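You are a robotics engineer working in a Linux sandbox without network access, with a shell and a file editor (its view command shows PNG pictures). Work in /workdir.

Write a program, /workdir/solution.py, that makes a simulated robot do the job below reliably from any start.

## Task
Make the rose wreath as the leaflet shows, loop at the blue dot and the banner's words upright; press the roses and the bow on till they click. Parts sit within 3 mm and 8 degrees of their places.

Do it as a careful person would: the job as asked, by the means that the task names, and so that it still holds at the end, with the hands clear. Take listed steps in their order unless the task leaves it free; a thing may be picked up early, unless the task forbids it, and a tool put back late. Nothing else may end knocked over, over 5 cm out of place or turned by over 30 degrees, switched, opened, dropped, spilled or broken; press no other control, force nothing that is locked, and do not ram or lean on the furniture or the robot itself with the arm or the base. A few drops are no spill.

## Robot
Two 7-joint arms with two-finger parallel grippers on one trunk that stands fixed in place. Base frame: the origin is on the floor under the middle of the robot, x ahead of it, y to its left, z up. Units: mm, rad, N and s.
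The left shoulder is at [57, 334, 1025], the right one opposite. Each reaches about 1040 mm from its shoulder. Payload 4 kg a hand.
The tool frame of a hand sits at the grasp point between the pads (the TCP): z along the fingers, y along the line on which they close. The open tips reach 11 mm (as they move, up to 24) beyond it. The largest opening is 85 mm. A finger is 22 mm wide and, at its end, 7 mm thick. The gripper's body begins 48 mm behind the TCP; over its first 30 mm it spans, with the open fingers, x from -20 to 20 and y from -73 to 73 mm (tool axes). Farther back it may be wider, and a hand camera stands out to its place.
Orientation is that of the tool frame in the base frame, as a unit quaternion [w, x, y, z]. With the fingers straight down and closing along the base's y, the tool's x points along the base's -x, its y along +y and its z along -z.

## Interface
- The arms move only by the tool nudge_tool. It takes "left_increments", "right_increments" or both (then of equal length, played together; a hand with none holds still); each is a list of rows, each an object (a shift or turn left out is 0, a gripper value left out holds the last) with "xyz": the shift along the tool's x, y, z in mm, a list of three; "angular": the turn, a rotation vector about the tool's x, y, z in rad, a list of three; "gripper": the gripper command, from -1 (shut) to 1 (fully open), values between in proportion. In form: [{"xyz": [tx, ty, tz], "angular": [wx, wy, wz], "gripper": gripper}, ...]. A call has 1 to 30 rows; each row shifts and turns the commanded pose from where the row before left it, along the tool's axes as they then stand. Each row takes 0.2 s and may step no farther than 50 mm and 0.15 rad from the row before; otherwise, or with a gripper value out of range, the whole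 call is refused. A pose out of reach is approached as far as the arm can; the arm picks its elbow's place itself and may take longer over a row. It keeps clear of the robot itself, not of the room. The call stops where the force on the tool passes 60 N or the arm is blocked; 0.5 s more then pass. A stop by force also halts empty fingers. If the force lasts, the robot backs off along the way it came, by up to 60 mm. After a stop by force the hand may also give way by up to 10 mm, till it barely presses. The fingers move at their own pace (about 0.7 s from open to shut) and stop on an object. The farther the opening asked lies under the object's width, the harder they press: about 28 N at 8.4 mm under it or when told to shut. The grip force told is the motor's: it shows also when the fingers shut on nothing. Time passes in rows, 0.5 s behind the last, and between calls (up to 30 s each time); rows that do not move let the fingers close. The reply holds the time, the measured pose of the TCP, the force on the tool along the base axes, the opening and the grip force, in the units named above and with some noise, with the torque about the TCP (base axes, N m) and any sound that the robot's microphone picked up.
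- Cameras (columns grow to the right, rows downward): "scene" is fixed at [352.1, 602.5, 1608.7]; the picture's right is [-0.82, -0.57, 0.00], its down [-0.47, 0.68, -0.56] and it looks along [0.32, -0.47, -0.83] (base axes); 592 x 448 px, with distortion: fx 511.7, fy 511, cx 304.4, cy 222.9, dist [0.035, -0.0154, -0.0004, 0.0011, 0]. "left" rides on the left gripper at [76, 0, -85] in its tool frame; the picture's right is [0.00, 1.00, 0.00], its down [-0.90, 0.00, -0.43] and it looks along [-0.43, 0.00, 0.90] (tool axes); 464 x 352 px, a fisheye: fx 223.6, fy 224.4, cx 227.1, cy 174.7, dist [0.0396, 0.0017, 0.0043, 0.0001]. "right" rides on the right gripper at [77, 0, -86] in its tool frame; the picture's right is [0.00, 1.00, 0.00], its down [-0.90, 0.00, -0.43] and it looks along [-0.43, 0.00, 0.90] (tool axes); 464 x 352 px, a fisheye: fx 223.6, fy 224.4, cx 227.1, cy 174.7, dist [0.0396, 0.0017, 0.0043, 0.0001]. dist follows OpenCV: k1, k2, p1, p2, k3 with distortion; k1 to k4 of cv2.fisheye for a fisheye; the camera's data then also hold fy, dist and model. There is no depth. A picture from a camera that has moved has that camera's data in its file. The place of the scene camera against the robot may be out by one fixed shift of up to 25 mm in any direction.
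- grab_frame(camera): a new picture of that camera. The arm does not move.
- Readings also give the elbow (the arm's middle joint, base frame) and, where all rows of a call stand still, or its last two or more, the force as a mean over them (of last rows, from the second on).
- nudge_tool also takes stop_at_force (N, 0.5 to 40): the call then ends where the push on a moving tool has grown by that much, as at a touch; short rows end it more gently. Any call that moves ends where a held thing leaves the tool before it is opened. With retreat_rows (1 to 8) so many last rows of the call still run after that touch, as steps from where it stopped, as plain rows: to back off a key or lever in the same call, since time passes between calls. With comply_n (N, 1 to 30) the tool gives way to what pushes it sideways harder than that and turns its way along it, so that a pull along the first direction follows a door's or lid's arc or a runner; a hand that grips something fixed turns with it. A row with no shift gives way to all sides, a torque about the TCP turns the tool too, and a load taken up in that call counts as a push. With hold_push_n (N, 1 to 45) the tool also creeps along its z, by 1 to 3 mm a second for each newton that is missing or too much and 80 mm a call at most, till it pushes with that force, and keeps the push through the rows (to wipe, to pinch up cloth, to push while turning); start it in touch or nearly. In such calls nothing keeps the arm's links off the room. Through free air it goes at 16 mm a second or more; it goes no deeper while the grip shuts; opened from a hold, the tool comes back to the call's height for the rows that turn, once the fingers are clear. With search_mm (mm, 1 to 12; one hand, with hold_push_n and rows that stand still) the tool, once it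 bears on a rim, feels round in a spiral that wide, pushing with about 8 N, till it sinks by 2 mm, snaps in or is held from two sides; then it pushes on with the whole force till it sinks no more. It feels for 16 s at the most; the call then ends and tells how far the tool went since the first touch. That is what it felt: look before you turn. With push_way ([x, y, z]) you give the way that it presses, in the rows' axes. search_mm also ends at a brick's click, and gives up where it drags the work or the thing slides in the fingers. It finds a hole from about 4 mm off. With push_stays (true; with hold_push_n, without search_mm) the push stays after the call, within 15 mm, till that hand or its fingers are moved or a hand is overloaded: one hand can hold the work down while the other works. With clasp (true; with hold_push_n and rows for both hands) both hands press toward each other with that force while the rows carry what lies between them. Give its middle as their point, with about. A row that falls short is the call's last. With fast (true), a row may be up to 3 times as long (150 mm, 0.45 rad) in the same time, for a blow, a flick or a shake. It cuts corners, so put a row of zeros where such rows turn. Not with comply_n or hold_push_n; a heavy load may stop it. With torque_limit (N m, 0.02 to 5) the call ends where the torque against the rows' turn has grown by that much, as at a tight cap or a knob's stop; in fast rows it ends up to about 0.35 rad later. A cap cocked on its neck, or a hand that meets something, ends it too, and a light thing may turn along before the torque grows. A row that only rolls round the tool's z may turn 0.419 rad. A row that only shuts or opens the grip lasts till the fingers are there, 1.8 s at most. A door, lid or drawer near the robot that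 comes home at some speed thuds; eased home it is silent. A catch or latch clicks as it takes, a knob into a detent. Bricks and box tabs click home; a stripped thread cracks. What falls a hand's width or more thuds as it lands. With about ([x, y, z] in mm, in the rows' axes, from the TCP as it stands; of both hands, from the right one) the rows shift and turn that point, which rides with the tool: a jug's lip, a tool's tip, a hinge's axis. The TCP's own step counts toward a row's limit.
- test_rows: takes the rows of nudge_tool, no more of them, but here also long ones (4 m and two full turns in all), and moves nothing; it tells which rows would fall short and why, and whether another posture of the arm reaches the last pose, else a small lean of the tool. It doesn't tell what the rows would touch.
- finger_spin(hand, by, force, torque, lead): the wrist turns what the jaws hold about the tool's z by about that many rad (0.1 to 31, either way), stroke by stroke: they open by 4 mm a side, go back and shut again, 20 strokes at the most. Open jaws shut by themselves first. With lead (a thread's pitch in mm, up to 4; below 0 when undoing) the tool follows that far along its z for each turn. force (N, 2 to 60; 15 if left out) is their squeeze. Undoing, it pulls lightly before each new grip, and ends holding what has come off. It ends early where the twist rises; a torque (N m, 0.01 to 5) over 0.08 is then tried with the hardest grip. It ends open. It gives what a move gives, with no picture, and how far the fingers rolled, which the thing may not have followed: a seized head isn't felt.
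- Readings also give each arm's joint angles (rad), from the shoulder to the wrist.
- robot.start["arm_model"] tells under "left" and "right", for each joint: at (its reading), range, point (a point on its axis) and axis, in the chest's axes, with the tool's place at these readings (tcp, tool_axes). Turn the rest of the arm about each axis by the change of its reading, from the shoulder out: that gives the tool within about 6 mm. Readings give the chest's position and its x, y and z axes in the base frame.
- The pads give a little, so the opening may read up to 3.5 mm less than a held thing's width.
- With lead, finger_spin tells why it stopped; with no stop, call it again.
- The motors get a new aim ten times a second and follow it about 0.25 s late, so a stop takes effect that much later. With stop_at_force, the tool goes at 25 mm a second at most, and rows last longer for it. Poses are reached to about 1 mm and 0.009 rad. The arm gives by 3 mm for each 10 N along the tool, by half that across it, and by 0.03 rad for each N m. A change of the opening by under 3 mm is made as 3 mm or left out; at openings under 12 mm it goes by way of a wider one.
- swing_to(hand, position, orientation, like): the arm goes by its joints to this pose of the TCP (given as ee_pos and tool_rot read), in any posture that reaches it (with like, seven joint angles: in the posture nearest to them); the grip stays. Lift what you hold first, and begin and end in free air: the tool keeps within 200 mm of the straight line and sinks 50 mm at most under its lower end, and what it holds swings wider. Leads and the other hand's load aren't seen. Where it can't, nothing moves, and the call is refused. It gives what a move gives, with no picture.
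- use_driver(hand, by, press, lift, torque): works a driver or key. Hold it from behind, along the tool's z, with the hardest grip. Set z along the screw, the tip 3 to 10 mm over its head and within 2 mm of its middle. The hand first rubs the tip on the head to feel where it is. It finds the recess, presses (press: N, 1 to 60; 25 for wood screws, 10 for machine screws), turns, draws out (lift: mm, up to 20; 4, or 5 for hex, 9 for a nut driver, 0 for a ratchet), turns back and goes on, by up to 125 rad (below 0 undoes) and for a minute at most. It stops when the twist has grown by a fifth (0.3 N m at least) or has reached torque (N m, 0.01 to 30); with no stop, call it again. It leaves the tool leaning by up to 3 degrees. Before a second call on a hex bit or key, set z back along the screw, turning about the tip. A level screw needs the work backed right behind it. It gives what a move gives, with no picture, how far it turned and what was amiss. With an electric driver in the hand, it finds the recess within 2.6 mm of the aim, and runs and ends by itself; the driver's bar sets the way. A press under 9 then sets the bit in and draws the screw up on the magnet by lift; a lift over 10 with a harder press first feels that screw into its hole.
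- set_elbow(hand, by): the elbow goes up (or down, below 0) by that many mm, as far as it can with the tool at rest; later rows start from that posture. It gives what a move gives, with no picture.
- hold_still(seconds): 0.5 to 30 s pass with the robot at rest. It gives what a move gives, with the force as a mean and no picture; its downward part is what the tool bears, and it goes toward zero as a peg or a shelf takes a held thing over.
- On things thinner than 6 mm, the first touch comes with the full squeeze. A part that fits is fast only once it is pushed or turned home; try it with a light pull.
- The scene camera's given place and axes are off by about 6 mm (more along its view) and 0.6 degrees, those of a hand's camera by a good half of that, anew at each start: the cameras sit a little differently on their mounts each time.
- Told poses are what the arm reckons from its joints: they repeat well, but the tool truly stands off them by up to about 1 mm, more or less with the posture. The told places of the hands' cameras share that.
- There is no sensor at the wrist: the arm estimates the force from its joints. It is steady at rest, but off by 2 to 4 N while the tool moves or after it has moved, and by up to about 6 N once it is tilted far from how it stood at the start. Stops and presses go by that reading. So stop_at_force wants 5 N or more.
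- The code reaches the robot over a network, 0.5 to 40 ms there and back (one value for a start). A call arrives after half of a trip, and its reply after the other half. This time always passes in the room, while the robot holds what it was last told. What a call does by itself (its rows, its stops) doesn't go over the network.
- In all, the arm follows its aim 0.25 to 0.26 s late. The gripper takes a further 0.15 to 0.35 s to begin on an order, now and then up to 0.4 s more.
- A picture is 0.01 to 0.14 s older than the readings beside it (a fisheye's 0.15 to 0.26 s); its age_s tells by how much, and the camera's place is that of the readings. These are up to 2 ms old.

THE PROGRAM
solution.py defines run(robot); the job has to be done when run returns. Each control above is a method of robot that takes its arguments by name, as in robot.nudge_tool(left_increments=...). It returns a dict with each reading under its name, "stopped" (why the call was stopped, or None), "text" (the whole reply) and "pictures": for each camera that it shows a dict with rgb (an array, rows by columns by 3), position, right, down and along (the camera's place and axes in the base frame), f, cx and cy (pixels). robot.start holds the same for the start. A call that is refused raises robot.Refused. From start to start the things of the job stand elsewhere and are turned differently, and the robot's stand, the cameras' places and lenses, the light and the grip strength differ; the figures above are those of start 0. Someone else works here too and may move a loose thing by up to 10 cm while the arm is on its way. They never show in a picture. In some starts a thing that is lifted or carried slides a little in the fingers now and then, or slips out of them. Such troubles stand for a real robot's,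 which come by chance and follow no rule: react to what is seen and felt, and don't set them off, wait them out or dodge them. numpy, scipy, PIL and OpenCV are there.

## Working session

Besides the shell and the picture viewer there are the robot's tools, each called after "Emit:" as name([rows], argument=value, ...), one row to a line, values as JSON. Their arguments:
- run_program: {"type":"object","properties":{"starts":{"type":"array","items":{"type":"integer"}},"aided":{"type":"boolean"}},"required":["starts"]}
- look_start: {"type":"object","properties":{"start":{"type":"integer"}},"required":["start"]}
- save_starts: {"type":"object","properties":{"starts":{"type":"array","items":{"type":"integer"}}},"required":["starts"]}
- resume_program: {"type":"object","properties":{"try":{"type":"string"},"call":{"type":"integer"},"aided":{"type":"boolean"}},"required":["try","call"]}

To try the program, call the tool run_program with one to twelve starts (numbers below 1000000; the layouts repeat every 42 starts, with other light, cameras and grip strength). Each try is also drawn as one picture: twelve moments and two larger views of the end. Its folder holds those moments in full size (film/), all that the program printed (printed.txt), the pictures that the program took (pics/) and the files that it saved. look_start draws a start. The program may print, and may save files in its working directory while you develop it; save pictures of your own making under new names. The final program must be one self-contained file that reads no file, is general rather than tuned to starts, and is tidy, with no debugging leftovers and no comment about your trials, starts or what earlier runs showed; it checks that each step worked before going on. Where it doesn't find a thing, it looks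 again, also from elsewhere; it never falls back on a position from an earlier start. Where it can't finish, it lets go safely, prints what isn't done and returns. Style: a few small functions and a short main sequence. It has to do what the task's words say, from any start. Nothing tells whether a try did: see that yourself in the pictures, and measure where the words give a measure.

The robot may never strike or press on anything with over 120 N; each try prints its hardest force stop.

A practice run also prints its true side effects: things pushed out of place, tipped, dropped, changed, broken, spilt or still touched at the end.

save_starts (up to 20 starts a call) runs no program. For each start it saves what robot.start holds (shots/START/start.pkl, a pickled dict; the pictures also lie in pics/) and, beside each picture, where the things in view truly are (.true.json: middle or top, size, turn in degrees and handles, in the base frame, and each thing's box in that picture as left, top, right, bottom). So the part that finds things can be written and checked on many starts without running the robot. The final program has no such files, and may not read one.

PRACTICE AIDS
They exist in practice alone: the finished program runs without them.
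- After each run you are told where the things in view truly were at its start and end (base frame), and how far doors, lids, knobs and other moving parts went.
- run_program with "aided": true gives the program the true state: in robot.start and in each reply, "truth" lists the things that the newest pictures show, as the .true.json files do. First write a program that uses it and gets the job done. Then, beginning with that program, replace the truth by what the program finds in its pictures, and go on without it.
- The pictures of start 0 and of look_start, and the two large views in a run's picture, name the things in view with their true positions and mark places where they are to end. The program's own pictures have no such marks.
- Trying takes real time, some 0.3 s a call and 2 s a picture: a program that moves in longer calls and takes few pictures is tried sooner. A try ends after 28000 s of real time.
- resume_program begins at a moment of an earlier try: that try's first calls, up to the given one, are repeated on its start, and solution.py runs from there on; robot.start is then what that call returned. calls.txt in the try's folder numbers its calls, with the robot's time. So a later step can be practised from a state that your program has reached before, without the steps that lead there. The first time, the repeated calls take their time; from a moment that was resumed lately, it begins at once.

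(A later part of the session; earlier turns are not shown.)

```bash
cd /workdir && cat p/1_base.py p/2_view.py p/3_kinds.py
```

```text
from contextlib import suppress
from copy import deepcopy
from functools import cache
from itertools import product

import cv2
import numpy as np
from scipy import ndimage
from scipy.optimize import least_squares
from scipy.spatial import KDTree
from scipy.spatial.transform import Rotation

TABLE, BOARD, HOOP_TOP, PEG_TOP = 750., 756., 760., 780.5
HOOP_OUT, HOOP_IN, PEG_CIRCLE, DOT, COLLAR = 114., 70.8, 92., 11.7, 16.
SHOULDER = {'left': np.array([60., 330., 1025.]), 'right': np.array([60., -330., 1025.])}
UPPER_ARM, FOREARM, HAND = 421., 314., 309.5
UP = np.array([0., 0., 1.])
DOWN = np.diag([-1., 1., -1.])
ELBOW_UP = [-.4, .5, -.9, 1.5, .4, 1.4, 2.5]
CAMERA_AT = np.array([76.8, 0., -85.5])
CAMERA_AXES = Rotation.from_euler('zy', [90, -25.485], degrees=True).as_matrix()


class Trouble(Exception):
    """A step did not go as expected."""


# ---------------------------------------------------------------- geometry

def frame(at=(0, 0, 0), axes=np.eye(3)):
    pose = np.eye(4)
    pose[:3, :3], pose[:3, 3] = axes, at
    return pose


def turn(axis, degrees):
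    i, j = {'x': (1, 2), 'y': (2, 0), 'z': (0, 1)}[axis]
    c, s = np.cos(np.radians(degrees)), np.sin(np.radians(degrees))
    pose = np.eye(4)
    pose[[i, i, j, j], [i, j, i, j]] = c, -s, s, c
    return pose


def carry(pose, points):
    return points @ np.swapaxes(pose[..., :3, :3], -1, -2) + (pose[:3, 3] if pose.ndim == 2 else pose[..., None, :3, 3])


def raised(pose, by):
    return frame(by * UP) @ pose


def tool_pose(at, heading, tilt=0, lean=0):
    """Fingers down, turned to a heading, tilted about their closing line and leant across it."""
    return frame(at) @ turn('z', heading) @ turn('y', -tilt) @ turn('x', lean) @ frame(axes=DOWN)


def unit(degrees):
    a = np.radians(degrees)
    return np.stack([np.cos(a), np.sin(a), 0 * a], -1)


def heading_of(v):
    return np.degrees(np.arctan2(v[..., 1], v[..., 0]))


def slant_of(pose):
    return np.degrees(np.arccos(np.clip(pose[..., 2, 2], -1, 1)))


def wrapped(degrees, period=360):
    return (degrees + period / 2) % period - period / 2


def angle_between(a, b):
    return np.degrees(np.arccos(np.clip(((a * b)[..., :3, :3].sum((-1, -2)) - 1) / 2, -1, 1)))


def apart(a, b):
    return np.linalg.norm((np.asarray(a) - b)[..., :2], axis=-1)


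def box(xs, ys, zs):
    return np.array(list(product(xs, ys, zs)), float)


def lathe(*rings):
    return np.concatenate([r * unit(np.arange(0, 360, 20.)) + z * UP for r, z in rings])


def level_grid(low, high, z, step):
    x, y = np.meshgrid(np.arange(low[0], high[0], step), np.arange(low[1], high[1], step), indexing='ij')
    return np.stack([x, y, np.full_like(x, z)], -1)


def tip_reach(opening):
    return np.interp(opening, [0, 16, 30, 44, 60, 85], [24.1, 24.3, 23.6, 22.1, 18.9, 10.8])


def finger_pieces(opening):
    """Convex pieces that hold the fingers, in the tool frame."""
    y, z = opening / 2, tip_reach(opening)
    one = [box((-11, 11), (y, y + 7), (z - 38, z)),
           np.r_[box((-8, 8), (y + 6, y + 12), (z - 7,)), box((-13, 13), (y + 4, y + 19), (z - 44,))],
           np.r_[box((-15, 15), (y + 3, y + 36), (z - 46,)), box((-19, 19), (7, 52 + y / 2), (-72,))]]
    return one + [piece * [1, -1, 1] for piece in one]


# ---------------------------------------------------------------- pictures

def ramp(value, low, high):
    return np.clip((value - low) / (high - low), 0, 1)


def fill(image, pixels, value):
    cv2.fillConvexPoly(image, cv2.convexHull(np.int32(pixels * 16)), value, cv2.LINE_8, 4)


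class View:
    """One picture of a hand camera, with the means to go between pixels and places."""

    def __init__(self, picture, opening):
        self.image = picture['rgb']
        self.focal = np.array([picture['f'], picture['fy']])
        self.centre = np.array([picture['cx'], picture['cy']])
        self.dist, self.opening = picture['dist'], opening
        axes = np.array([picture['right'], picture['down'], picture['along']]).T
        self.tool = frame(picture['position'], Rotation.from_matrix(axes @ CAMERA_AXES.T).as_matrix()) @ frame(-CAMERA_AT)
        self.correct(np.zeros(6), np.ones(3))

    @property
    def raw(self):
        return np.float32(self.image)

    @property
    def rgb(self):
        return self.image * self.gains

    def mount(self, error):
        """Applies the error of the camera's mount: three shifts in mm and three turns in 1/100 rad."""
        self.at = carry(self.tool, CAMERA_AT + error[:3])
        self.axes = self.tool[:3, :3] @ Rotation.from_rotvec(error[3:] / 100).as_matrix() @ CAMERA_AXES
        return self

    def correct(self, error, gains):
        self.mount(error)
        self.gains, self.masks, self.taken = np.float32(gains), {}, {}
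        v, u = np.indices(self.image.shape[:2])
        hidden = np.uint8((np.hypot(u - self.centre[0], v - self.centre[1]) > 240) | (v > 305))
        for piece in finger_pieces(self.opening):
            fill(hidden, self.pixels(carry(self.tool, piece)), 1)
        hidden[[0, -1]] = hidden[:, [0, -1]] = 1
        self.open = np.float32(1 - cv2.dilate(hidden, np.ones((5, 5))))
        self.bare = self.open.copy()
        return self

    def stretch(self, angle):
        return np.polyval([*self.dist[::-1], 1], angle * angle)

    def pixels(self, points):
        q = (points - self.at) @ self.axes
        r = np.hypot(q[..., :1], q[..., 1:2]) + 1e-9
        angle = np.minimum(np.arctan2(r, q[..., 2:]), 1.5)
        return self.centre + self.focal * q[..., :2] * angle * self.stretch(angle) / r

    def on_level(self, pixels, z):
        q = (pixels - self.centre) / self.focal
        angle = r = np.hypot(q[..., :1], q[..., 1:]) + 1e-9
        for _ in range(5):
            angle = r / self.stretch(angle)
        ray = np.concatenate([q / r * np.sin(angle), np.cos(angle)], -1) @ self.axes.T
        return self.at + ray * (z - self.at[2]) / ray[..., 2:]

    def sample(self, image, points):
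        uv = np.float32(self.pixels(points))
        flat = uv.reshape(-1, uv.shape[-2], 2)
        return cv2.remap(image, flat[..., 0], flat[..., 1], cv2.INTER_LINEAR).reshape(uv.shape[:-1] + image.shape[2:])

    def ignore(self, colour, points):
        fill(self.taken.setdefault(colour, np.zeros_like(self.open, np.uint8)), self.pixels(points), 1)

    def disregard(self, kind, pose):
        """Marks where a known part shows, so that it is not taken for another part or for the hoop."""
        points = carry(pose, kind.points)
        for span, index in kind.spans:
            if index is not None:
                self.ignore(kind.colours[index % 2], points[span])
                fill(self.bare, self.pixels(points[span]), 0)
        return self

    def clear(self, colour):
        """Where a colour can tell something of a loose part."""
        return self.open * (1 - cv2.dilate(self.taken.get(colour, 0 * self.open), disc(7)))

    def mask(self, colour):
        """How much each pixel has of a colour, from 0 to 1."""
        if colour not in self.masks:
            red, green, blue = np.moveaxis(cv2.GaussianBlur(self.rgb, (0, 0), .7), -1, 0)
            light = red + green + blue + 6
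            self.masks[colour] = np.uint8(.5 + 255 * COLOURS[colour]((red - green) / light, (blue - green) / light, np.log(light)))
        return self.masks[colour] / np.float32(255)


def disc(size):
    return cv2.getStructuringElement(cv2.MORPH_ELLIPSE, (size, size))


def closed(image, kernel):
    return cv2.morphologyEx(image, cv2.MORPH_CLOSE, kernel)


def opened(image, kernel):
    return cv2.morphologyEx(image, cv2.MORPH_OPEN, kernel)


def clutter(*shares):
    """Coloured things, and small pale ones on the board."""
    board, coloured = COLOURS['board'](*shares), np.max([COLOURS[colour](*shares) for colour in ('green', 'blue', 'yellow', 'reddish')], 0)
    return (1 - board) * closed(np.maximum(board, coloured), disc(25))


def white_petals(a, b, light):
    """They have the table's hue, but are full of edges, and either amid the board or dark and with fine folds."""
    hue = COLOURS['pale'](a, b, light)
    edges = cv2.erode(closed(cv2.GaussianBlur(np.hypot(*np.gradient(light)), (0, 0), 1), disc(15)), disc(5))
    folds = hue * ramp(closed(light, disc(9)) - light, .02, .06)
    dark = ramp(light - np.percentile(light, 90), -.2, -.5) * cv2.dilate(opened(closed(folds, disc(13)), disc(11)), disc(7))
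    amid = closed(opened(COLOURS['board'](a, b, light), disc(7)), np.ones((61, 61)))
    return opened(closed(hue * ramp(edges, .012, .028) * np.maximum(dark, amid), disc(5)), disc(7))


# a and b are the shares by which red and blue exceed green, light is the logarithm of the brightness
COLOURS = {
    'green': lambda a, b, light: ramp(a, .01, -.08) * ramp(b, -.03, -.07),
    'blue': lambda a, b, light: ramp(b - a, -.04, .12) * ramp(b, -.08, -.03),
    'yellow': lambda a, b, light: ramp(b, -.13, -.21) * ramp(a, 0, .04),
    'reddish': lambda a, b, light: ramp(a + b, .02, .09) * ramp(a, .03, .07),
    'deep red': lambda a, b, light: ramp(a, .26, .34),
    'white': white_petals,
    'pale': lambda a, b, light: ramp(a - b, .21, .15) * ramp(abs(a - .04), .07, .04) * ramp(b, -.03, -.05),
    'even': lambda a, b, light: ramp(cv2.dilate(np.hypot(*np.gradient(light)), disc(3)), .04, .015),
    'paper': lambda a, b, light: ramp(b, -.055, -.038) * ramp(a, -.05, -.02) * ramp(a, .10, .06),
    'table': lambda a, b, light: ramp(a - b, .18, .15) * ramp(light - np.percentile(light, 90), -1., -.8),
    'board': lambda a, b, light: ramp(abs(a - .13), .06, .04) * ramp(abs(b + .12), .055, .04),
    'clutter': clutter,
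}


# ---------------------------------------------------------------- the parts

class Kind:
    """A sort of part. Its frame has the origin under its hole, z up and y along the line on which the fingers close.

    pieces: convex point sets, each with the index of its colour (None for a hole)
    period: the turn after which it looks the same; headings: the turns at which it can be held or put on
    contact, depth: how high it is held and how far the finger tips go past that
    gap, squeeze: the opening to come down with, and the widest and narrowest one to close to
    give: a tilt and a lean of the hand against the part that are still comfortable
    seat, twist: its height on the wreath and its turn from the peg's radius; top: where it is pressed, if it clicks
    rolls: by how many degrees it is apt to be off level about its x
    """

    def __init__(self, name, colours, pieces, *, period, headings, contact, depth, gap, squeeze, give, seat, twist,
                 top=None, rolls=6):
        self.name, self.colours, self.period, self.headings = name, colours, period, headings
        self.contact, self.depth, self.gap, self.squeeze, self.give = contact * UP, depth, gap, squeeze, give
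        self.seat, self.twist, self.top, self.rolls = seat, twist, top, rolls
        self.points = np.concatenate([points for points, _ in pieces])
        self.middle = (self.points.min(0) + self.points.max(0)) / 2
        ends = np.cumsum([0] + [len(points) for points, _ in pieces])
        self.spans = [(slice(a, b), index) for a, b, (_, index) in zip(ends, ends[1:], pieces)]

    def footprint(self, heading, step):
        """The part seen from above, on a grid of that step."""
        half = int(np.abs(self.points).max() / step) + 6
        image = np.zeros((2 * half + 1,) * 2, np.uint8)
        for span, index in self.spans:
            if index in (0, 2):
                fill(image, carry(turn('z', heading), self.points[span])[:, 1::-1] / step + half, 1)
        return image


def banner_pieces():
    strips = [(box((x, x + 20.5), (-14, 14), (0, 3)), 0) for x in np.arange(-102.5, 102, 20.5)]
    return strips + [(lathe((3.5, 1.5)) + (x, 0, 0), None) for x in (-90.6, 90.6)]


def loop_pieces():
    ring = [np.array([r * unit(a + b) + (32.6, 0, z) for b in (0, 30) for r in (8, 13.1) for z in (.7, 2.7)]) for a in range(0, 360, 30)]
    return [(points, 0) for points in [lathe((7.7, 0), (7.7, 10.6)), box((6, 22), (-5, 5), (.7, 2.7))] + ring]


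def leaf_pieces():
    blade = np.array([(x, side * y, 4 + x / 13) for x, y in ((6, 2), (18.4, 10.8), (28.2, 8.7), (40, 0)) for side in (-1, 1)])
    return [(lathe((7.5, 0), (7.5, 7.4)), 0), (blade, 0), (blade * [-1, 1, 1], 0)]


def rose_pieces():
    petal = np.array([r * unit(a) + 26.1 * UP for r, a in ((10, 0), (24.5, 9), (24.5, -9), (21.9, 28), (21.9, -28))] + [(9, 0, 12)])
    outside = [lathe((13.5, 10.3), (20.5, 26))] + [carry(turn('z', a), petal) for a in range(0, 360, 72)]
    return [(lathe((6.8, 0), (6.8, 10.3)), 1), (lathe((20.5, 26), (19.5, 28.5), (11.6, 33.1)), 0)] + [(points, 2) for points in outside]


def bow_pieces():
    t = np.linspace(0, np.pi, 9)
    edge = np.c_[29.6 * np.sin(t), 4.5 + 7.1 * np.sin(t), 15.8 + 9.3 * np.sin(2 * t) * np.abs(np.sin(t)) ** 1.2]
    half = [np.r_[edge[i:i + 2], edge[i:i + 2] * [1, -1, 1]] for i in range(8)]
    half.append(carry(turn('z', 23), np.r_[box((-5, 6), (0,), (11.6,)), box((-5, 6), (-34,), (7.7,))]))
    ribbon = half + [points * [-1, 1, 1] for points in half] + [box((-5.6, 5.6), (-7.2, 7.2), (11, 22.6))]
    return [(lathe((6.8, 0), (6.8, 10.3)), 1)] + [(points, 0) for points in ribbon]


BANNER = Kind('banner', ['paper'], banner_pieces(), period=180, headings=[0], contact=1.5, depth=6, gap=45, squeeze=[26],
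              give=(14, 3), seat=760, twist=-90, rolls=.5)
LOOP = Kind('loop', ['blue'], loop_pieces(), period=360, headings=[0], contact=6.5, depth=4.5, gap=30, squeeze=[0],
            give=(14, 3), seat=760, twist=0)
LEAF = Kind('leaf pair', ['green'], leaf_pieces(), period=180, headings=[0, 180], contact=4.5, depth=3.5, gap=30, squeeze=[0],
            give=(14, 3), seat=763, twist=20)
BOW = Kind('bow', ['blue', 'green'], bow_pieces(), period=360, headings=[0], contact=18, depth=5, gap=34, squeeze=[20, 12],
           give=(12, 5), seat=772, twist=-90, top=25)
WHITE, PINK, YELLOW, RED = ROSES = [
    Kind(name + ' rose', [colour, 'green'], rose_pieces(), period=72, headings=range(0, 360, 15), contact=28, depth=16, gap=58,
         squeeze=[42.8, 36], give=(25, 0), seat=772, twist=0, top=35.5)
    for name, colour in (('white', 'white'), ('pink', 'reddish'), ('yellow', 'yellow'), ('red', 'reddish'))]

# The leaflet's steps; pegs count anticlockwise from the blue dot.
STEPS = ([(BANNER, 0), (LOOP, 0)] + [(LEAF, peg) for peg in range(1, 9)]
         + [(WHITE, 1), (WHITE, 6), (PINK, 2), (PINK, 5), (YELLOW, 3), (YELLOW, 8), (RED, 4), (RED, 7), (BOW, 0)])
```

```bash
cd /workdir && cat p/4_fit.py p/5_hoop.py
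```

```text
# ---------------------------------------------------------------- finding parts in pictures

class Patch:
    """The piece of a picture round a part, to be compared with the part's outline."""

    def __init__(self, view, kind, pose, margin=16):
        self.view, self.kind = view, kind
        uv = view.pixels(carry(pose, kind.points))
        self.low = np.clip(uv.min(0) - margin, 0, np.subtract(view.open.shape[::-1], 24)).astype(int)
        high = np.maximum(uv.max(0) + margin, self.low + 16).astype(int)
        window = np.s_[self.low[1]:high[1], self.low[0]:high[0]]
        self.weight = np.dstack([view.clear(colour)[window] * weight for colour, weight in zip(kind.colours, (1, 1.7))])
        self.seen = np.dstack([view.mask(colour)[window] for colour in kind.colours])
        self.pale, self.even = view.mask('pale')[window], view.mask('even')[window]

    def drawn(self, pose):
        """The part's colours at a pose, and where its smooth outside shows."""
        points = carry(pose, self.kind.points)
        uv = (self.view.pixels(points) - self.low) * 3 + 1
        distance = np.linalg.norm(points - self.view.at, axis=1)
        image = np.zeros((*np.multiply(self.pale.shape, 3), 3), np.uint8)
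        for span, index in sorted(self.kind.spans, key=lambda piece: 0 if piece[1] is None else -distance[piece[0]].mean()):
            fill(image, uv[span], (255 * (index in (0, 2)), 255 * (index == 1), 255 * (index == 2)))
        small = cv2.GaussianBlur(np.float32(cv2.resize(image, self.pale.shape[::-1], interpolation=cv2.INTER_AREA)) / 255, (0, 0), .8)
        return small[..., :self.seen.shape[2]], small[..., 2]

    def difference(self, drawn, outside):
        """The outside of a white rose has the table's colour, so anything pale may be that, but its outline has to be on an edge."""
        if self.kind is not WHITE:
            return (drawn - self.seen) * self.weight
        bloom, stalk = np.moveaxis(drawn, -1, 0)
        wrong = bloom - np.maximum(self.seen[..., 0], .8 * outside * self.pale)
        return np.dstack([np.maximum(wrong, .5 * wrong), stalk - self.seen[..., 1], 8 * bloom * (1 - bloom) * self.even]) * self.weight[..., [0, 1, 0]]

    def residual(self, pose, blur):
        return cv2.GaussianBlur(self.difference(*self.drawn(pose)), (0, 0), blur).ravel()

    def misfit(self, *poses):
        """How much of the part and its near surroundings disagrees with the picture, as a share of the part."""
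        drawn, outside = (np.max(images, 0) for images in zip(*map(self.drawn, poses)))
        near = cv2.dilate(drawn.sum(-1), np.ones((13, 13)))[..., None] > .5
        return ((self.difference(drawn, outside) ** 2 * near).sum() + 30) / ((drawn * self.weight).sum() + 30)


def fit(kind, views, pose, slack, blurs=(3, 3, 1.5, 1.5, 1.5, .7, .7, .7)):
    """Moves a pose till the part's outline matches the views; slack is how far off it may be, in mm and degrees about its axes."""
    patches = [Patch(view, kind, pose) for view in views]
    stiffness = 8 / np.square(slack)

    def posed(x):
        return pose @ frame(kind.contact + x[:3], Rotation.from_rotvec(np.radians(x[3:])).as_matrix()) @ frame(-kind.contact)

    def residual(x, blur):
        sunk = max(0, TABLE - 2 - carry(posed(x), kind.points)[:, 2].min())
        return np.concatenate([patch.residual(posed(x), blur) for patch in patches] + [[2 * len(views) * sunk]])

    x = np.zeros(6)
    for count, blur in enumerate(blurs):
        steps = np.array([.7, .7, .9, 2, 2, 1.5]) * (-1) ** count
        now = residual(x, blur)
        slope = np.array([(residual(x + step, blur) - now) for step in np.diag(steps)]) / steps[:, None]
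        x -= np.clip(np.linalg.solve(slope @ slope.T + np.diag(stiffness), slope @ now + stiffness * x), -5 * abs(steps), 5 * abs(steps))
    return posed(x), max(patch.misfit(posed(x)) for patch in patches)


def drift(before, after, pixel):
    """By how many pixels the pattern round a pixel has moved between two pictures, and how alike they are there."""
    def pattern(view, size):
        light = np.log(cv2.getRectSubPix(view.raw.sum(-1), (size, size), tuple(map(float, pixel))) + 20)
        return np.tanh(15 * (cv2.GaussianBlur(light, (0, 0), 1) - cv2.GaussianBlur(light, (0, 0), 2.5)))

    _, likeness, _, at = cv2.minMaxLoc(cv2.matchTemplate(pattern(after, 65), pattern(before, 45), cv2.TM_CCOEFF_NORMED))
    return apart(at, 10), likeness


def overlay(views, colour, grid):
    """A colour's map on a level grid, taken mostly from the views that look straight down on each place."""
    total, weights = 0, 1e-9
    for view in views:
        weight = view.sample(view.clear(colour), grid) * (100 / np.linalg.norm(grid - view.at, axis=-1)) ** 5
        total, weights = total + weight * view.sample(view.mask(colour), grid), weights + weight
    return np.float32(total / weights)


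def sightings(kind, views, centre, reach, step=3.):
    """Rough poses at which the views show something like the part, the likeliest first."""
    grid = level_grid(centre - reach - 110, centre + reach + 110, BOARD + 8 + .6 * kind.contact[2], step)
    seen = overlay(views, kind.colours[0], grid)
    if kind is WHITE:  # of one that lies on its side, little but the stalk may stand out
        seen = np.maximum(seen, .4 * cv2.dilate(opened(overlay(views, 'green', grid), disc(3)), disc(int(36 / step))))
    headings = np.arange(0, kind.period, 6 if kind is BANNER else 12)
    scores = []
    for heading in headings:
        inside = kind.footprint(heading, step)
        around = cv2.dilate(inside, np.ones((7, 7))) - inside
        scores.append(cv2.filter2D(seen, -1, inside / inside.sum() - around / around.sum()))
    score, best = np.max(scores, 0), np.argmax(scores, 0)
    peaks = (score == ndimage.maximum_filter(score, int(50 / step))) & (score > .18) & (np.abs(grid - centre)[..., :2].max(-1) < reach)
    if kind in (PINK, RED):
        peaks &= (cv2.blur(overlay(views, 'deep red', grid), (7, 7)) > .5 * cv2.blur(seen, (7, 7))) == (kind is RED)
    found = []
    for i, j in np.argwhere(peaks)[np.argsort(-score[peaks])]:
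        peak = np.zeros_like(seen)
        peak[i, j] = 1
        covered = cv2.dilate(peak, kind.footprint(headings[best[i, j]], step)[::-1, ::-1])
        if seen[covered > 0].mean() > .7 * score[i, j]:  # else it is mostly a part that has been found already
            found.append(frame([*grid[i, j, :2], BOARD + (0 if kind.top else 8)]) @ turn('z', headings[best[i, j]]))
            seen *= 1 - cv2.dilate(covered, disc(5))
    return found


def clutter_round(kind, views, pose):
    """Points on whatever else shows round a part, such as the pins of the board; they rise toward the middle of each patch."""
    grid = level_grid(pose[:3, 3] - 80, pose[:3, 3] + 80, BOARD + 7, 2.)
    votes = 0
    for view in views:
        free = cv2.erode(deepcopy(view).disregard(kind, pose).bare, disc(7))
        votes = votes + view.sample(free * (cv2.dilate(view.mask('clutter'), disc(3)) - .45), grid)
    inside = ndimage.distance_transform_edt(closed(np.uint8(votes > .3), disc(3)))
    return (grid + 3 * np.clip(inside - 2, 0, 2)[..., None] * UP)[(inside > 0) & (inside < 4.5)]


def tipped_roses(views, near):
    """The ways in which a rose can lie on its side with its stalk at the greenest spot near a place."""
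    grid = level_grid(near - 40, near + 40, BOARD + 4, 1.)
    green = cv2.GaussianBlur(overlay(views, 'green', grid), (0, 0), 4)
    stalk = grid[np.unravel_index(green.argmax(), green.shape)]
    return [frame(stalk) @ turn('z', heading) @ turn('y', 60) @ frame(-4 * UP) for heading in range(0, 360, 10)]


def distinct(poses, axes):
    """Leaves out each pose whose axes point nearly as those of an earlier one."""
    kept = []
    for pose in poses:
        if all((pose * other)[:3, axes].sum(0).min() < .96 for other in kept):
            kept.append(pose)
    return kept


def identify(kind, views, pose):
    """Tries a part in all orientations about a rough pose; gives the pose that suits the views best, and its misfit."""
    pose, _ = fit(kind, views, pose, (10, 10, 20, 6, 6, 20), (5, 4, 4, 3, 3, 2))
    patches = [Patch(view, kind, pose, 40) for view in views]
    guesses = [frame(carry(pose, kind.middle), axes) @ frame(-kind.middle) for axes in Rotation.random(900, 0).as_matrix()]
    guesses += tipped_roses(views, carry(pose, kind.middle)) if kind in ROSES else []
    guesses.sort(key=lambda guess: sum(np.square(patch.residual(guess, 4)).sum() for patch in patches))
    guesses = distinct(guesses[:200], [2] if kind in ROSES else [0, 2])
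    guesses[14:] = [pose, pose @ frame(kind.middle) @ turn('x', 180) @ frame(-kind.middle)]
    tries = [fit(kind, views, guess, (8, 8, 8, 20, 20, 20), (4, 3, 3, 2, 2, 1.5, 1.5)) for guess in guesses]
    note('tries', *sorted({(round(float(m), 3), int(slant_of(p))) for p, m in tries})[:8])
    afloat = [max(0, carry(pose, kind.points)[:, 2].min() - BOARD - 1) * (kind in ROSES) for pose, _ in tries]
    return tries[np.argmin([misfit + slant_of(pose) / 20000 + by / 150 for (pose, misfit), by in zip(tries, afloat)])]


def by_its_vein(views, leaf):
    """The pose of a leaf pair that lies about flat, turned over if its pale veins, which show on the upper side only, say so."""
    blades = np.array([[[(side * x, y, 4 + x / 13) for y in np.arange(-4, 4.1, .5)] for x in range(11, 32)] for side in (-1, 1)])
    across = np.concatenate([np.log(view.sample(view.raw[..., 0], carry(leaf, blades)) + 10).mean(1) for view in views])
    veined = np.median((across[:, 4:-4] - np.maximum(across[:, :-8], across[:, 8:])).max(1)) > .035
    middle = frame(5.7 * UP)
    note('vein', (across[:, 4:-4] - np.maximum(across[:, :-8], across[:, 8:])).max(1) * 100, slant_of(leaf))
    if slant_of(leaf) > 145 if veined else slant_of(leaf) < 35 and (leaf @ middle)[2, 3] < BOARD + 10.5:
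        return fit(LEAF, views, leaf @ middle @ turn('x', 180) @ np.linalg.inv(middle), (3, 3, 3, 6, 6, 6))[0]
    return leaf


def untangle(kind, views, pose):
    """Explains what shows about a pose as two parts lying across each other; gives their poses, the upper first, and the misfit."""
    level = frame(pose[:3, 3]) @ turn('z', heading_of(pose[:3, 0]))
    guesses = [level @ frame([x, y, 0]) @ turn('z', by) for x, y, by in product(range(-48, 49, 6), range(-30, 31, 5), range(0, 180, 12))]
    patch = Patch(views[0], kind, pose, 70)
    seen = (patch.seen * patch.weight)[::2, ::2].ravel()

    def drawn(guess):
        return (patch.drawn(guess)[0] * patch.weight)[::2, ::2].ravel()

    def overhang(guess):
        image = drawn(guess)
        return image @ (1 - seen) / (image.sum() + 1)

    guesses = sorted(guesses, key=overhang)[:150]
    images = np.array([drawn(guess) for guess in guesses])
    errors = [np.square(np.maximum(image, images) - seen).sum(1) for image in images]
    pair = [guesses[index] for index in np.unravel_index(np.argmin(errors), np.shape(errors))]
    for _ in range(6):
        rest = [deepcopy(view).disregard(kind, pair[0]) for view in views]
        pair = [fit(kind, rest, pair[1], (5, 5, 6, 8, 8, 10), (3, 2, 1.5, 1.5))[0], pair[0]]
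    return sorted(pair, key=lambda part: -part[2, 3]), max(Patch(view, kind, pose, 70).misfit(*pair) for view in views)


# ---------------------------------------------------------------- the hoop and the room round it

def hoop_pose(x):
    return frame([x[0], x[1], 0]) @ turn('z', x[2])


def place_of(hoop, kind, peg):
    """Where a part belongs on the wreath."""
    radius = PEG_CIRCLE * np.cos(np.radians(80)) if kind is BANNER else PEG_CIRCLE
    return hoop_pose(hoop) @ turn('z', 40 * peg) @ frame([radius, 0, kind.seat]) @ turn('z', kind.twist)


def spot_hoop(views):
    """Rough place of the hoop: where an outer and an inner circle of edges lie, turned to where the band is bluest."""
    grid = level_grid((330, -420), (980, 420), HOOP_TOP - 2, 3.)
    k = level_grid((-126, -126), (127, 127), 0, 3.)
    r = apart(k, 0) + 1e-6
    ring = np.exp(-(r - HOOP_OUT) ** 2 / 18) / HOOP_OUT - np.exp(-(r - HOOP_IN) ** 2 / 18) / HOOP_IN
    ring /= np.abs(ring).sum()
    score = 0
    for view in views:
        gx, gy = np.gradient(cv2.GaussianBlur(np.log(view.sample(view.raw, grid)[..., 2] + 10), (0, 0), 1))
        size = np.hypot(gx, gy) + .03
        score = score + cv2.filter2D(gx / size, -1, ring * k[..., 0] / r) + cv2.filter2D(gy / size, -1, ring * k[..., 1] / r)
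    centre = grid[np.unravel_index(score.argmax(), score.shape)]
    band = centre + np.linspace(82, 102, 6)[:, None, None] * unit(np.arange(360.))
    blueness = 0
    for view in views:
        red, _, blue = np.moveaxis(view.sample(view.raw, band) + 10, -1, 0)
        blueness = blueness + (view.sample(view.open, band) * np.maximum(0, np.log(blue / red))).mean(0)
    return np.r_[centre[:2], ndimage.gaussian_filter1d(blueness, 5, mode='wrap').argmax()], score.max() / len(views)


def hoop_circles(hoop):
    centre = np.r_[hoop[:2], HOOP_TOP]
    return (centre, HOOP_OUT), (centre, HOOP_IN), (centre + (PEG_CIRCLE + .7) * unit(hoop[2]), DOT)


def edge_pixels(view, centre, radius, reach):
    """Pixels on the outline of the hoop or of the blue dot, near where it is expected; their heights; and pixels per mm there."""
    out = unit(np.arange(0, 360, 6 if radius == DOT else 2))
    rim = centre + radius * out
    out = -out if radius == HOOP_IN else out
    if radius != DOT:
        rim[((view.at - rim) * out).sum(1) > 0, 2] = TABLE
    steps = np.arange(-reach - 2, reach + 2.1, .25)
    along = np.cross(out, UP)[:, None, None] * np.linspace(-1, 1, 5)[:, None, None] * min(1.5, radius / 15)
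    colour = view.sample(view.rgb, rim[:, None, None] + out[:, None, None] * steps[:, None] + along).mean(1) + 3
    red, green, blue = np.moveaxis(colour, -1, 0)
    level = (red - blue) / colour.sum(-1) if radius == DOT else blue / blue.mean(1, keepdims=True)
    slope = ndimage.gaussian_filter1d(level, 2, axis=1, order=1)
    row, peak = np.arange(len(out)), slope[:, 8:-8].argmax(1) + 8
    a, b, c = (slope[row, peak + i] for i in (-1, 0, 1))
    found = rim + out * (steps[peak] + .25 * np.clip(.5 * (a - c) / (a - 2 * b + c - 1e-9), -1, 1))[:, None]
    inside, outside = (np.log(colour[row, peak + i] / green[row, peak + i, None]) for i in (-8, 8))
    good = (b > .01) & (b >= np.maximum(a, c)) & (view.sample(view.bare, found) > .9)
    if radius == DOT:
        good &= (inside[:, 2] > inside[:, 0]) & (outside[:, 0] > outside[:, 2])
    else:
        good &= (abs(inside[:, 0] - .2) < .15) & (outside[:, 2] > inside[:, 2] + .08) & (outside[:, 2] < -.12)
    found -= .7 * out * (found[:, 2:] == TABLE)  # the width of the shadow at the foot
    pixels = view.pixels(found)
    return pixels[good], found[good, 2:], apart(view.pixels(found + out), pixels)[good]


def fit_hoop(views, hoop, reaches, calibrate=False):
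    """Fits the hoop's x, y and turn to its edges, and with calibrate also the camera's mount. Tells how many edge points agree."""
    x = np.r_[hoop, np.zeros(6 * calibrate)]
    slack = np.array([5, 5, 1, 6, 6, 6, 1.5, 1.5, 1.5])[:len(x)]

    def gaps(x):
        seen = [view.mount(x[3:]) if calibrate else view for view in views]
        return np.concatenate([(apart(view.on_level(pixels, z), centre) - radius) * scale for view, found in zip(seen, edges)
                               for (pixels, z, scale), (centre, radius) in zip(found, hoop_circles(x))])

    for reach in reaches:
        edges = [[edge_pixels(view, *circle, reach) for circle in hoop_circles(x)] for view in views]
        before = np.r_[x[:3], np.zeros(6 * calibrate)]
        x = least_squares(lambda x: np.r_[gaps(x), (x - before) / slack], x, loss='soft_l1', f_scale=.5).x
        agreeing = (abs(gaps(x)) < .8).sum()
    return x, agreeing


def spot_peg(view, tip, ground, base):
    """Where the tip of a free peg shows, near where it is expected; None if it does not.

    The peg rises from that height, out of a pale or blue disc of radius base, or else out of a collar or the banner.
    """
    grid = level_grid(tip - 30, tip + 30, PEG_TOP, .25)
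    k = level_grid((-22, -22), (22.1, 22.1), 0, .25)
    foot = (view.at - tip) * (PEG_TOP - ground) / (view.at[2] - ground)
    shaft = np.min([apart(k, share * foot) for share in np.linspace(0, 1, 11)], 0) < 3
    red, green, blue = np.moveaxis(np.log(view.sample(view.rgb, grid) + 5), -1, 0)
    if base:
        beyond = apart(k, foot) * (view.at[2] - ground) / (view.at[2] - PEG_TOP) - base
        inside, around = (abs(beyond + 1.5) < 1.5) & ~shaft, (abs(beyond - 1.5) < 1.5) & ~shaft
        image = 2 * blue - 1.4 * red
    else:
        inside, around = shaft, (apart(k, foot) < 6) & ~shaft
        image = np.clip(2 * red - green - blue, -.2, .5) * .7 + .3 * red * (ground > 765)
    score = cv2.filter2D(image, -1, inside / inside.sum() - around / around.sum())
    score[apart(grid, tip) > 9] = 0
    found = grid[np.unravel_index(score.argmax(), score.shape)]
    note('peg', found - tip, score.max(), foot)
    return found if score.max() > (.33 if ground > 765 else .18) else None


def rough_balance(view):
    """Gains that give the table, the largest bright thing in a picture from high up, its known colour."""
    colours = cv2.blur(view.raw, (3, 3))[view.open > 0] + 1
    low, high = np.percentile(colours[:, 2], (60, 80))
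    colours = colours[(colours[:, 2] >= low) & (colours[:, 2] <= high)]
    return np.exp([.085, 0, -.205] - np.median(np.log(colours / colours[:, 1:2]), 0))


def white_balance(views, hoop):
    """Gains that give the hoop's band its known colour."""
    band = np.r_[hoop[:2], HOOP_TOP] + np.array([80, 105.])[:, None, None] * unit(np.arange(0, 360, 6.))
    colours = np.concatenate([view.sample(view.raw, band)[view.sample(view.open, band) > .9] for view in views]) + 1
    return np.exp([.17, 0, -.41] - np.median(np.log(colours / colours[:, 1:2]), 0))


class Skyline:
    """How high pale things such as the leaflet may stand: lines of sight that end on bare wood vote for free air."""

    LOW, STEP, LEVELS = np.array([150., -850.]), 8., np.arange(TABLE, 1000, 10)

    def __init__(self):
        self.grid = level_grid(self.LOW, (1100, 850), 0, self.STEP)
        self.votes = np.zeros(self.grid.shape[:2] + self.LEVELS.shape)
        self.height = np.where(self.grid[..., 0] < 400, TABLE, 1040.)

    def carve(self, view):
        pale = cv2.blur(view.mask('paper'), (5, 5))
        labels, _ = ndimage.label(opened(np.uint8((pale < .5) & (view.open > 0)), np.ones((21, 21))))
        vote = np.float32(np.where((labels > 0) & (np.bincount(labels.ravel()) > 6000)[labels], 1, -.5 * pale * view.open))
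        for level, z in enumerate(self.LEVELS[self.LEVELS < view.at[2] - 40]):
            self.votes[..., level] += view.sample(vote, self.grid + z * UP)
        free = (self.votes > 0) & (ndimage.minimum_filter1d(self.votes, 7, origin=-3) >= 0) | (self.grid[..., :1] < 400)
        height = np.where(free.any(-1), self.LEVELS[free.argmax(-1)], 1040.)
        # what could not be seen past is taken to rise steeply, like the leaflet
        self.height = np.minimum(height, 795 + 2.75 * self.STEP * ndimage.distance_transform_edt(height > 795))

    def at(self, points):
        index = np.clip(np.round((points[..., :2] - self.LOW) / self.STEP), 0, np.subtract(self.height.shape, 1)).astype(int)
        return self.height[index[..., 0], index[..., 1]]
```

```bash
cd /workdir && cat p/6_arm.py p/9_main.py
```

```text
# ---------------------------------------------------------------- the arms

def hand_points(opening):
    """Points on the outside of the hand and its camera, in the tool frame."""
    y, z = opening / 2, tip_reach(opening)
    return np.r_[box((-11, 11), (-y - 8, y + 8), (z,)), box((-11, 11), (-y - 14, y + 14), (z - 20,)),
                 box((-15, 15), (-y - 34, y + 34), (z - 46,)), box((-20, 20), np.linspace(-1, 1, 5) * (58 + y / 3), (-55,)),
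                 box((-42, 42), (-35, 0, 35), (-90, -130, -170, -215, -260, -300)), box((60, 100), (-22, 22), (-66,))]


def clash(tools, opening, obstacles):
    """By how many mm some points reach into the way of the fingers, for each pose of the tool."""
    x, y, z = np.moveaxis((obstacles - tools[:, None, :3, 3]) @ tools[:, :3, :3], -1, 0)
    behind = tip_reach(opening) - z
    return np.min([13 + .1 * behind - abs(x), opening / 2 + 9 + .55 * behind - abs(y), behind + 1], 0).max(1, initial=0)


class Arm:
    def __init__(self, robot, side, skyline):
        self.robot, self.side, self.skyline, self.reply = robot, side, skyline, robot.start
        self.sign = 1 if side == 'left' else -1
        self.error, self.gains = np.zeros(6), np.ones(3)
        self.pose = self.measured()
        self.clicked, self.held, self.gap, self.taken_from, self.at_grip = False, None, 85, None, None
        self.survey, self.close_up, self.leads, self.board = [], [], {}, None

    def read(self, name):
        return np.array(self.reply[f'{self.side}_{name}'], float)

    def measured(self):
        return frame(self.read('ee_pos'), Rotation.from_quat(np.roll(self.read('tool_rot'), -1)).as_matrix())

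    def wrist(self, pose):
        return pose[..., :3, 3] - HAND * pose[..., :3, 2] - SHOULDER[self.side]

    def roll(self, pose):
        """The heading against the arm's own direction, counted so that the last joint works from 25 to 280 degrees."""
        across = pose[..., :3, 1]
        return (self.sign * (heading_of(across) - 90 - heading_of(self.wrist(pose))) + 27) % 360 - 27

    def heading(self, pose):
        return heading_of(self.wrist(pose)) + self.sign * self.roll(pose)

    def angles(self, pose):
        """The tool's spin, counted the way round that the wrist allows, and its slant about the base's x and y; in degrees."""
        slant = Rotation.align_vectors(-pose[:3, 2], UP)[0]
        spin = heading_of(slant.inv().apply(-pose[:3, 0]))
        return np.r_[self.heading(pose) + wrapped(spin - self.heading(pose)), slant.as_rotvec(degrees=True)[:2]]

    def intrusion(self, poses, opening, others=(), own=None):
        """By how many mm the hand reaches into tall things at each pose; others are the tops of roses, own is where it has work."""
        points = carry(poses, hand_points(opening))
        ground = self.skyline.at(points) + 4
        if own is not None:
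            ground[apart(points, own) < 42] = TABLE
        for other in others:
            ground = np.maximum(ground, other[2] - 6 * np.maximum(0, apart(points, other) - 25))
        sunk = np.maximum(ground, TABLE + 25) - points[..., 2]
        sunk[..., :8] = np.where(ground > TABLE + 25, sunk, 0)[..., :8]
        return np.maximum(0, sunk).max(-1)

    def strain(self, poses, opening, others=(), own=None):
        """How awkward poses are, for reach and for what stands round them; over about 10 is not to be tried."""
        wrist = self.wrist(poses) + 30 * UP
        reach = np.linalg.norm(wrist, axis=-1)
        droop = np.arccos(np.clip((reach ** 2 + FOREARM ** 2 - UPPER_ARM ** 2) / (2 * reach * FOREARM), -1, 1))
        bend = np.degrees(np.arccos((wrist * poses[..., :3, 2]).sum(-1) / reach) - droop)
        cost = np.maximum(0, reach - 700) ** 2 / 60 + np.maximum(0, 400 - reach) / 10 + np.maximum(0, bend - 104) ** 2 / 10
        cost += np.maximum(0, abs(self.roll(poses) - 152) - 120) ** 2 / 15 + (slant_of(poses) - 180) ** 2 / 500
        return cost + np.interp(self.intrusion(poses, opening, others, own), [0, 60, 200], [0, 30, 44])

    def play(self, rows, **options):
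        for first in range(0, len(rows), 30):
            self.reply = self.robot.nudge_tool(**{self.side + '_increments': rows[first:first + 30]}, **options)
            self.clicked |= 'snap' in str(self.reply.get('heard'))
            if self.reply['stopped'] or 'out of reach' in self.reply['text']:
                self.pose = self.measured()
            if self.reply['stopped']:
                return False
        return True

    def line(self, start, end, step):
        """Poses along a straight line, turning the way round that the wrist allows."""
        first, last = (np.r_[pose[:3, 3], self.angles(pose)] for pose in (start, end))
        count = int(max(np.linalg.norm((last - first)[:3]) / step, abs(last - first)[3:].sum() / 8)) + 1
        return [frame(x[:3], Rotation.from_rotvec([*x[4:], 0], degrees=True).as_matrix()) @ tool_pose([0, 0, 0], x[3])
                for x in np.linspace(first, last, count + 1)]

    def rows(self, pose, step=45.):
        way, self.pose = self.line(self.pose, pose, step), pose
        return [{'xyz': step[:3, 3].tolist(), 'angular': Rotation.from_matrix(step[:3, :3]).as_rotvec().tolist()}
                for step in (np.linalg.inv(a) @ b for a, b in zip(way, way[1:]))]

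    def go(self, *way, step=45., **options):
        """Goes through poses in free air and makes sure that it got there."""
        if not self.play([row for pose in way for row in self.rows(pose, step)] + [{}, {}], **options):
            raise Trouble(f'the {self.side} arm was stopped: {self.reply["stopped"]}')
        measured = self.measured()
        if np.linalg.norm((measured - way[-1])[:3, 3]) > 5 or angle_between(measured, way[-1]) > 3:
            self.pose = measured
            raise Trouble(f'the {self.side} arm did not get to {way[-1][:3, 3].round()}')
        turned = Rotation.from_matrix(measured[:3, :3] @ self.pose[:3, :3].T).as_rotvec()
        self.pose = frame((.7 * self.pose + .3 * measured)[:3, 3], Rotation.from_rotvec(.3 * turned).as_matrix() @ self.pose[:3, :3])

    def swing(self, ahead, out):
        """Goes high over a place on its own side by the joints, into the posture from which the wrist turns farthest."""
        pose = tool_pose([ahead, out * self.sign, 1000], 15 * self.sign)
        turned = np.roll(Rotation.from_matrix(pose[:3, :3]).as_quat(), 1)
        with suppress(self.robot.Refused):
            self.reply = self.robot.swing_to(hand=self.side, position=pose[:3, 3].tolist(), orientation=turned.tolist(), like=ELBOW_UP)
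            self.pose = self.measured()
        note('swung', self.read('joint angles'))
        self.travel(pose)

    def untwist(self):
        """A steep slant of the hand can leave the wrist bent the wrong way, where it soon comes to its stops."""
        if self.read('joint angles')[5] < 0:
            with suppress(Trouble):
                self.travel(tool_pose([500, 330 * self.sign, 1000], self.heading(self.pose)), 950)
            self.swing(520, 300)

    def settle(self, pose):
        """Goes to a pose close by and takes out what the joints leave over."""
        for _ in range(3):
            self.go(pose, step=10)
            if apart(self.read('ee_pos'), pose[:3, 3]) < .4:
                break
            self.pose = frame(self.read('ee_pos'), self.pose[:3, :3])

    def detour(self, start, end):
        """Poses nearer to the robot by way of which the hand keeps clear of tall things; none if the straight way is clear."""
        def cost(between):
            poses = np.concatenate([self.line(a, b, 15) for a, b in zip([start] + between, between + [end])])
            points = carry(poses, hand_points(self.read('opening')))
            return np.maximum(0, self.skyline.at(points) + 10 - points[..., 2]).max(1).sum() + len(poses) / 2

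        limits = np.arange(max(start[0, 3], end[0, 3]), 480, -40)
        return min(([frame([x - pose[0, 3], 0, 0]) @ pose for pose in (start, end) if pose[0, 3] > x] for x in limits), key=cost, default=[])

    def travel(self, pose, height=875.):
        """Up, across at a height of the TCP, and down. A wrist that is bent nearly to its stop is eased first."""
        def above(end):
            over = raised(end, height - end[2, 3])
            wrist = self.wrist(over)
            return [frame(-max(0, np.linalg.norm(wrist) - 722) * unit(heading_of(wrist))) @ over] if end[2, 3] < height else []

        if self.read('joint angles')[5] > 1.9:
            self.go(tool_pose(self.pose[:3, 3] + 30 * UP, self.heading(self.pose)))
        up, down = [self.pose] + above(self.pose), above(pose) + [pose]
        between = self.detour(up[-1], down[0])
        if between: note('detour', up[-1], down[0], between[0][0, 3])
        self.go(*up[1:], *between, *down)

    def feel(self, pose, force, step=5.):
        """Moves gently toward a pose; tells whether it got there without meeting that force."""
        return self.play(self.rows(pose, step) + [{}], stop_at_force=force)

    def grip(self, opening):
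        self.play([{'gripper': float(np.clip(opening / 42.5 - 1, -1, 1))}, {}])

    def pinch(self, opening, least):
        """Feels for a brittle part, each time from wider and a little farther, and grips it firmly only from a light touch."""
        self.grip(opening)
        while self.read('grasp_force') < 4 and opening > least:
            note('pinch', opening, self.read('opening'), self.read('grasp_force'))
            touching = self.read('grasp_force') > .45
            if not touching:
                self.grip(opening + 4)
            opening -= 3.05 if touching else .6
            self.grip(opening)

    def holding(self):
        return self.read('grasp_force') > 2 and self.read('opening') > 3

    def look(self):
        picture = self.robot.grab_frame(camera=self.side)['pictures'][self.side]
        return View(picture, float(self.read('opening'))).correct(self.error, self.gains)

    def look_at(self, target, distance, heading=None, aside=0, ahead=-.17):
        """Takes a picture of a place from above, at about that heading if one is given; None if it is out of reach."""
        self.untwist()
        heading = self.heading(self.pose) if heading is None else heading
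        eyes = [CAMERA_AT + distance * np.array(way) for way in ((ahead, aside, .985), (-.45, aside, .92), (-.45, aside, 1.15))]
        options = [(tool_pose(target, heading + by, tilt) @ frame(-eye), abs(by) / 60 + 3 * rank)
                   for rank, eye in enumerate(eyes) for by in range(-180, 180, 15) for tilt in (0, 10, 20, 30)]
        poses, costs = map(np.array, zip(*options))
        costs += self.strain(poses, self.read('opening')) + self.intrusion(poses, self.read('opening')) / 2
        if costs.min() > 16:
            return None
        self.travel(poses[costs.argmin()])
        view = self.look()
        self.skyline.carve(view)
        return view

    def park(self):
        self.travel(tool_pose([420, 450 * self.sign, 1000], 45 * self.sign), 920)


def run(robot):
    bench = Bench(robot)
    try:
        find_hoop(bench)
        draw_hoop_near(bench)
        for arm in (bench.right, bench.left):
            calibrate(bench, arm)
        for kind, peg in STEPS:
            put_on(bench, kind, peg)
    except (Trouble, robot.Refused) as trouble:
        print(f'Stopped: {trouble}.')
        print('Not done:', ', '.join(f'{kind.name} on peg {peg}' for kind, peg in STEPS[len(bench.done):]))
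    for arm in bench.arms:
        with suppress(Trouble, robot.Refused):
            arm.park()
```

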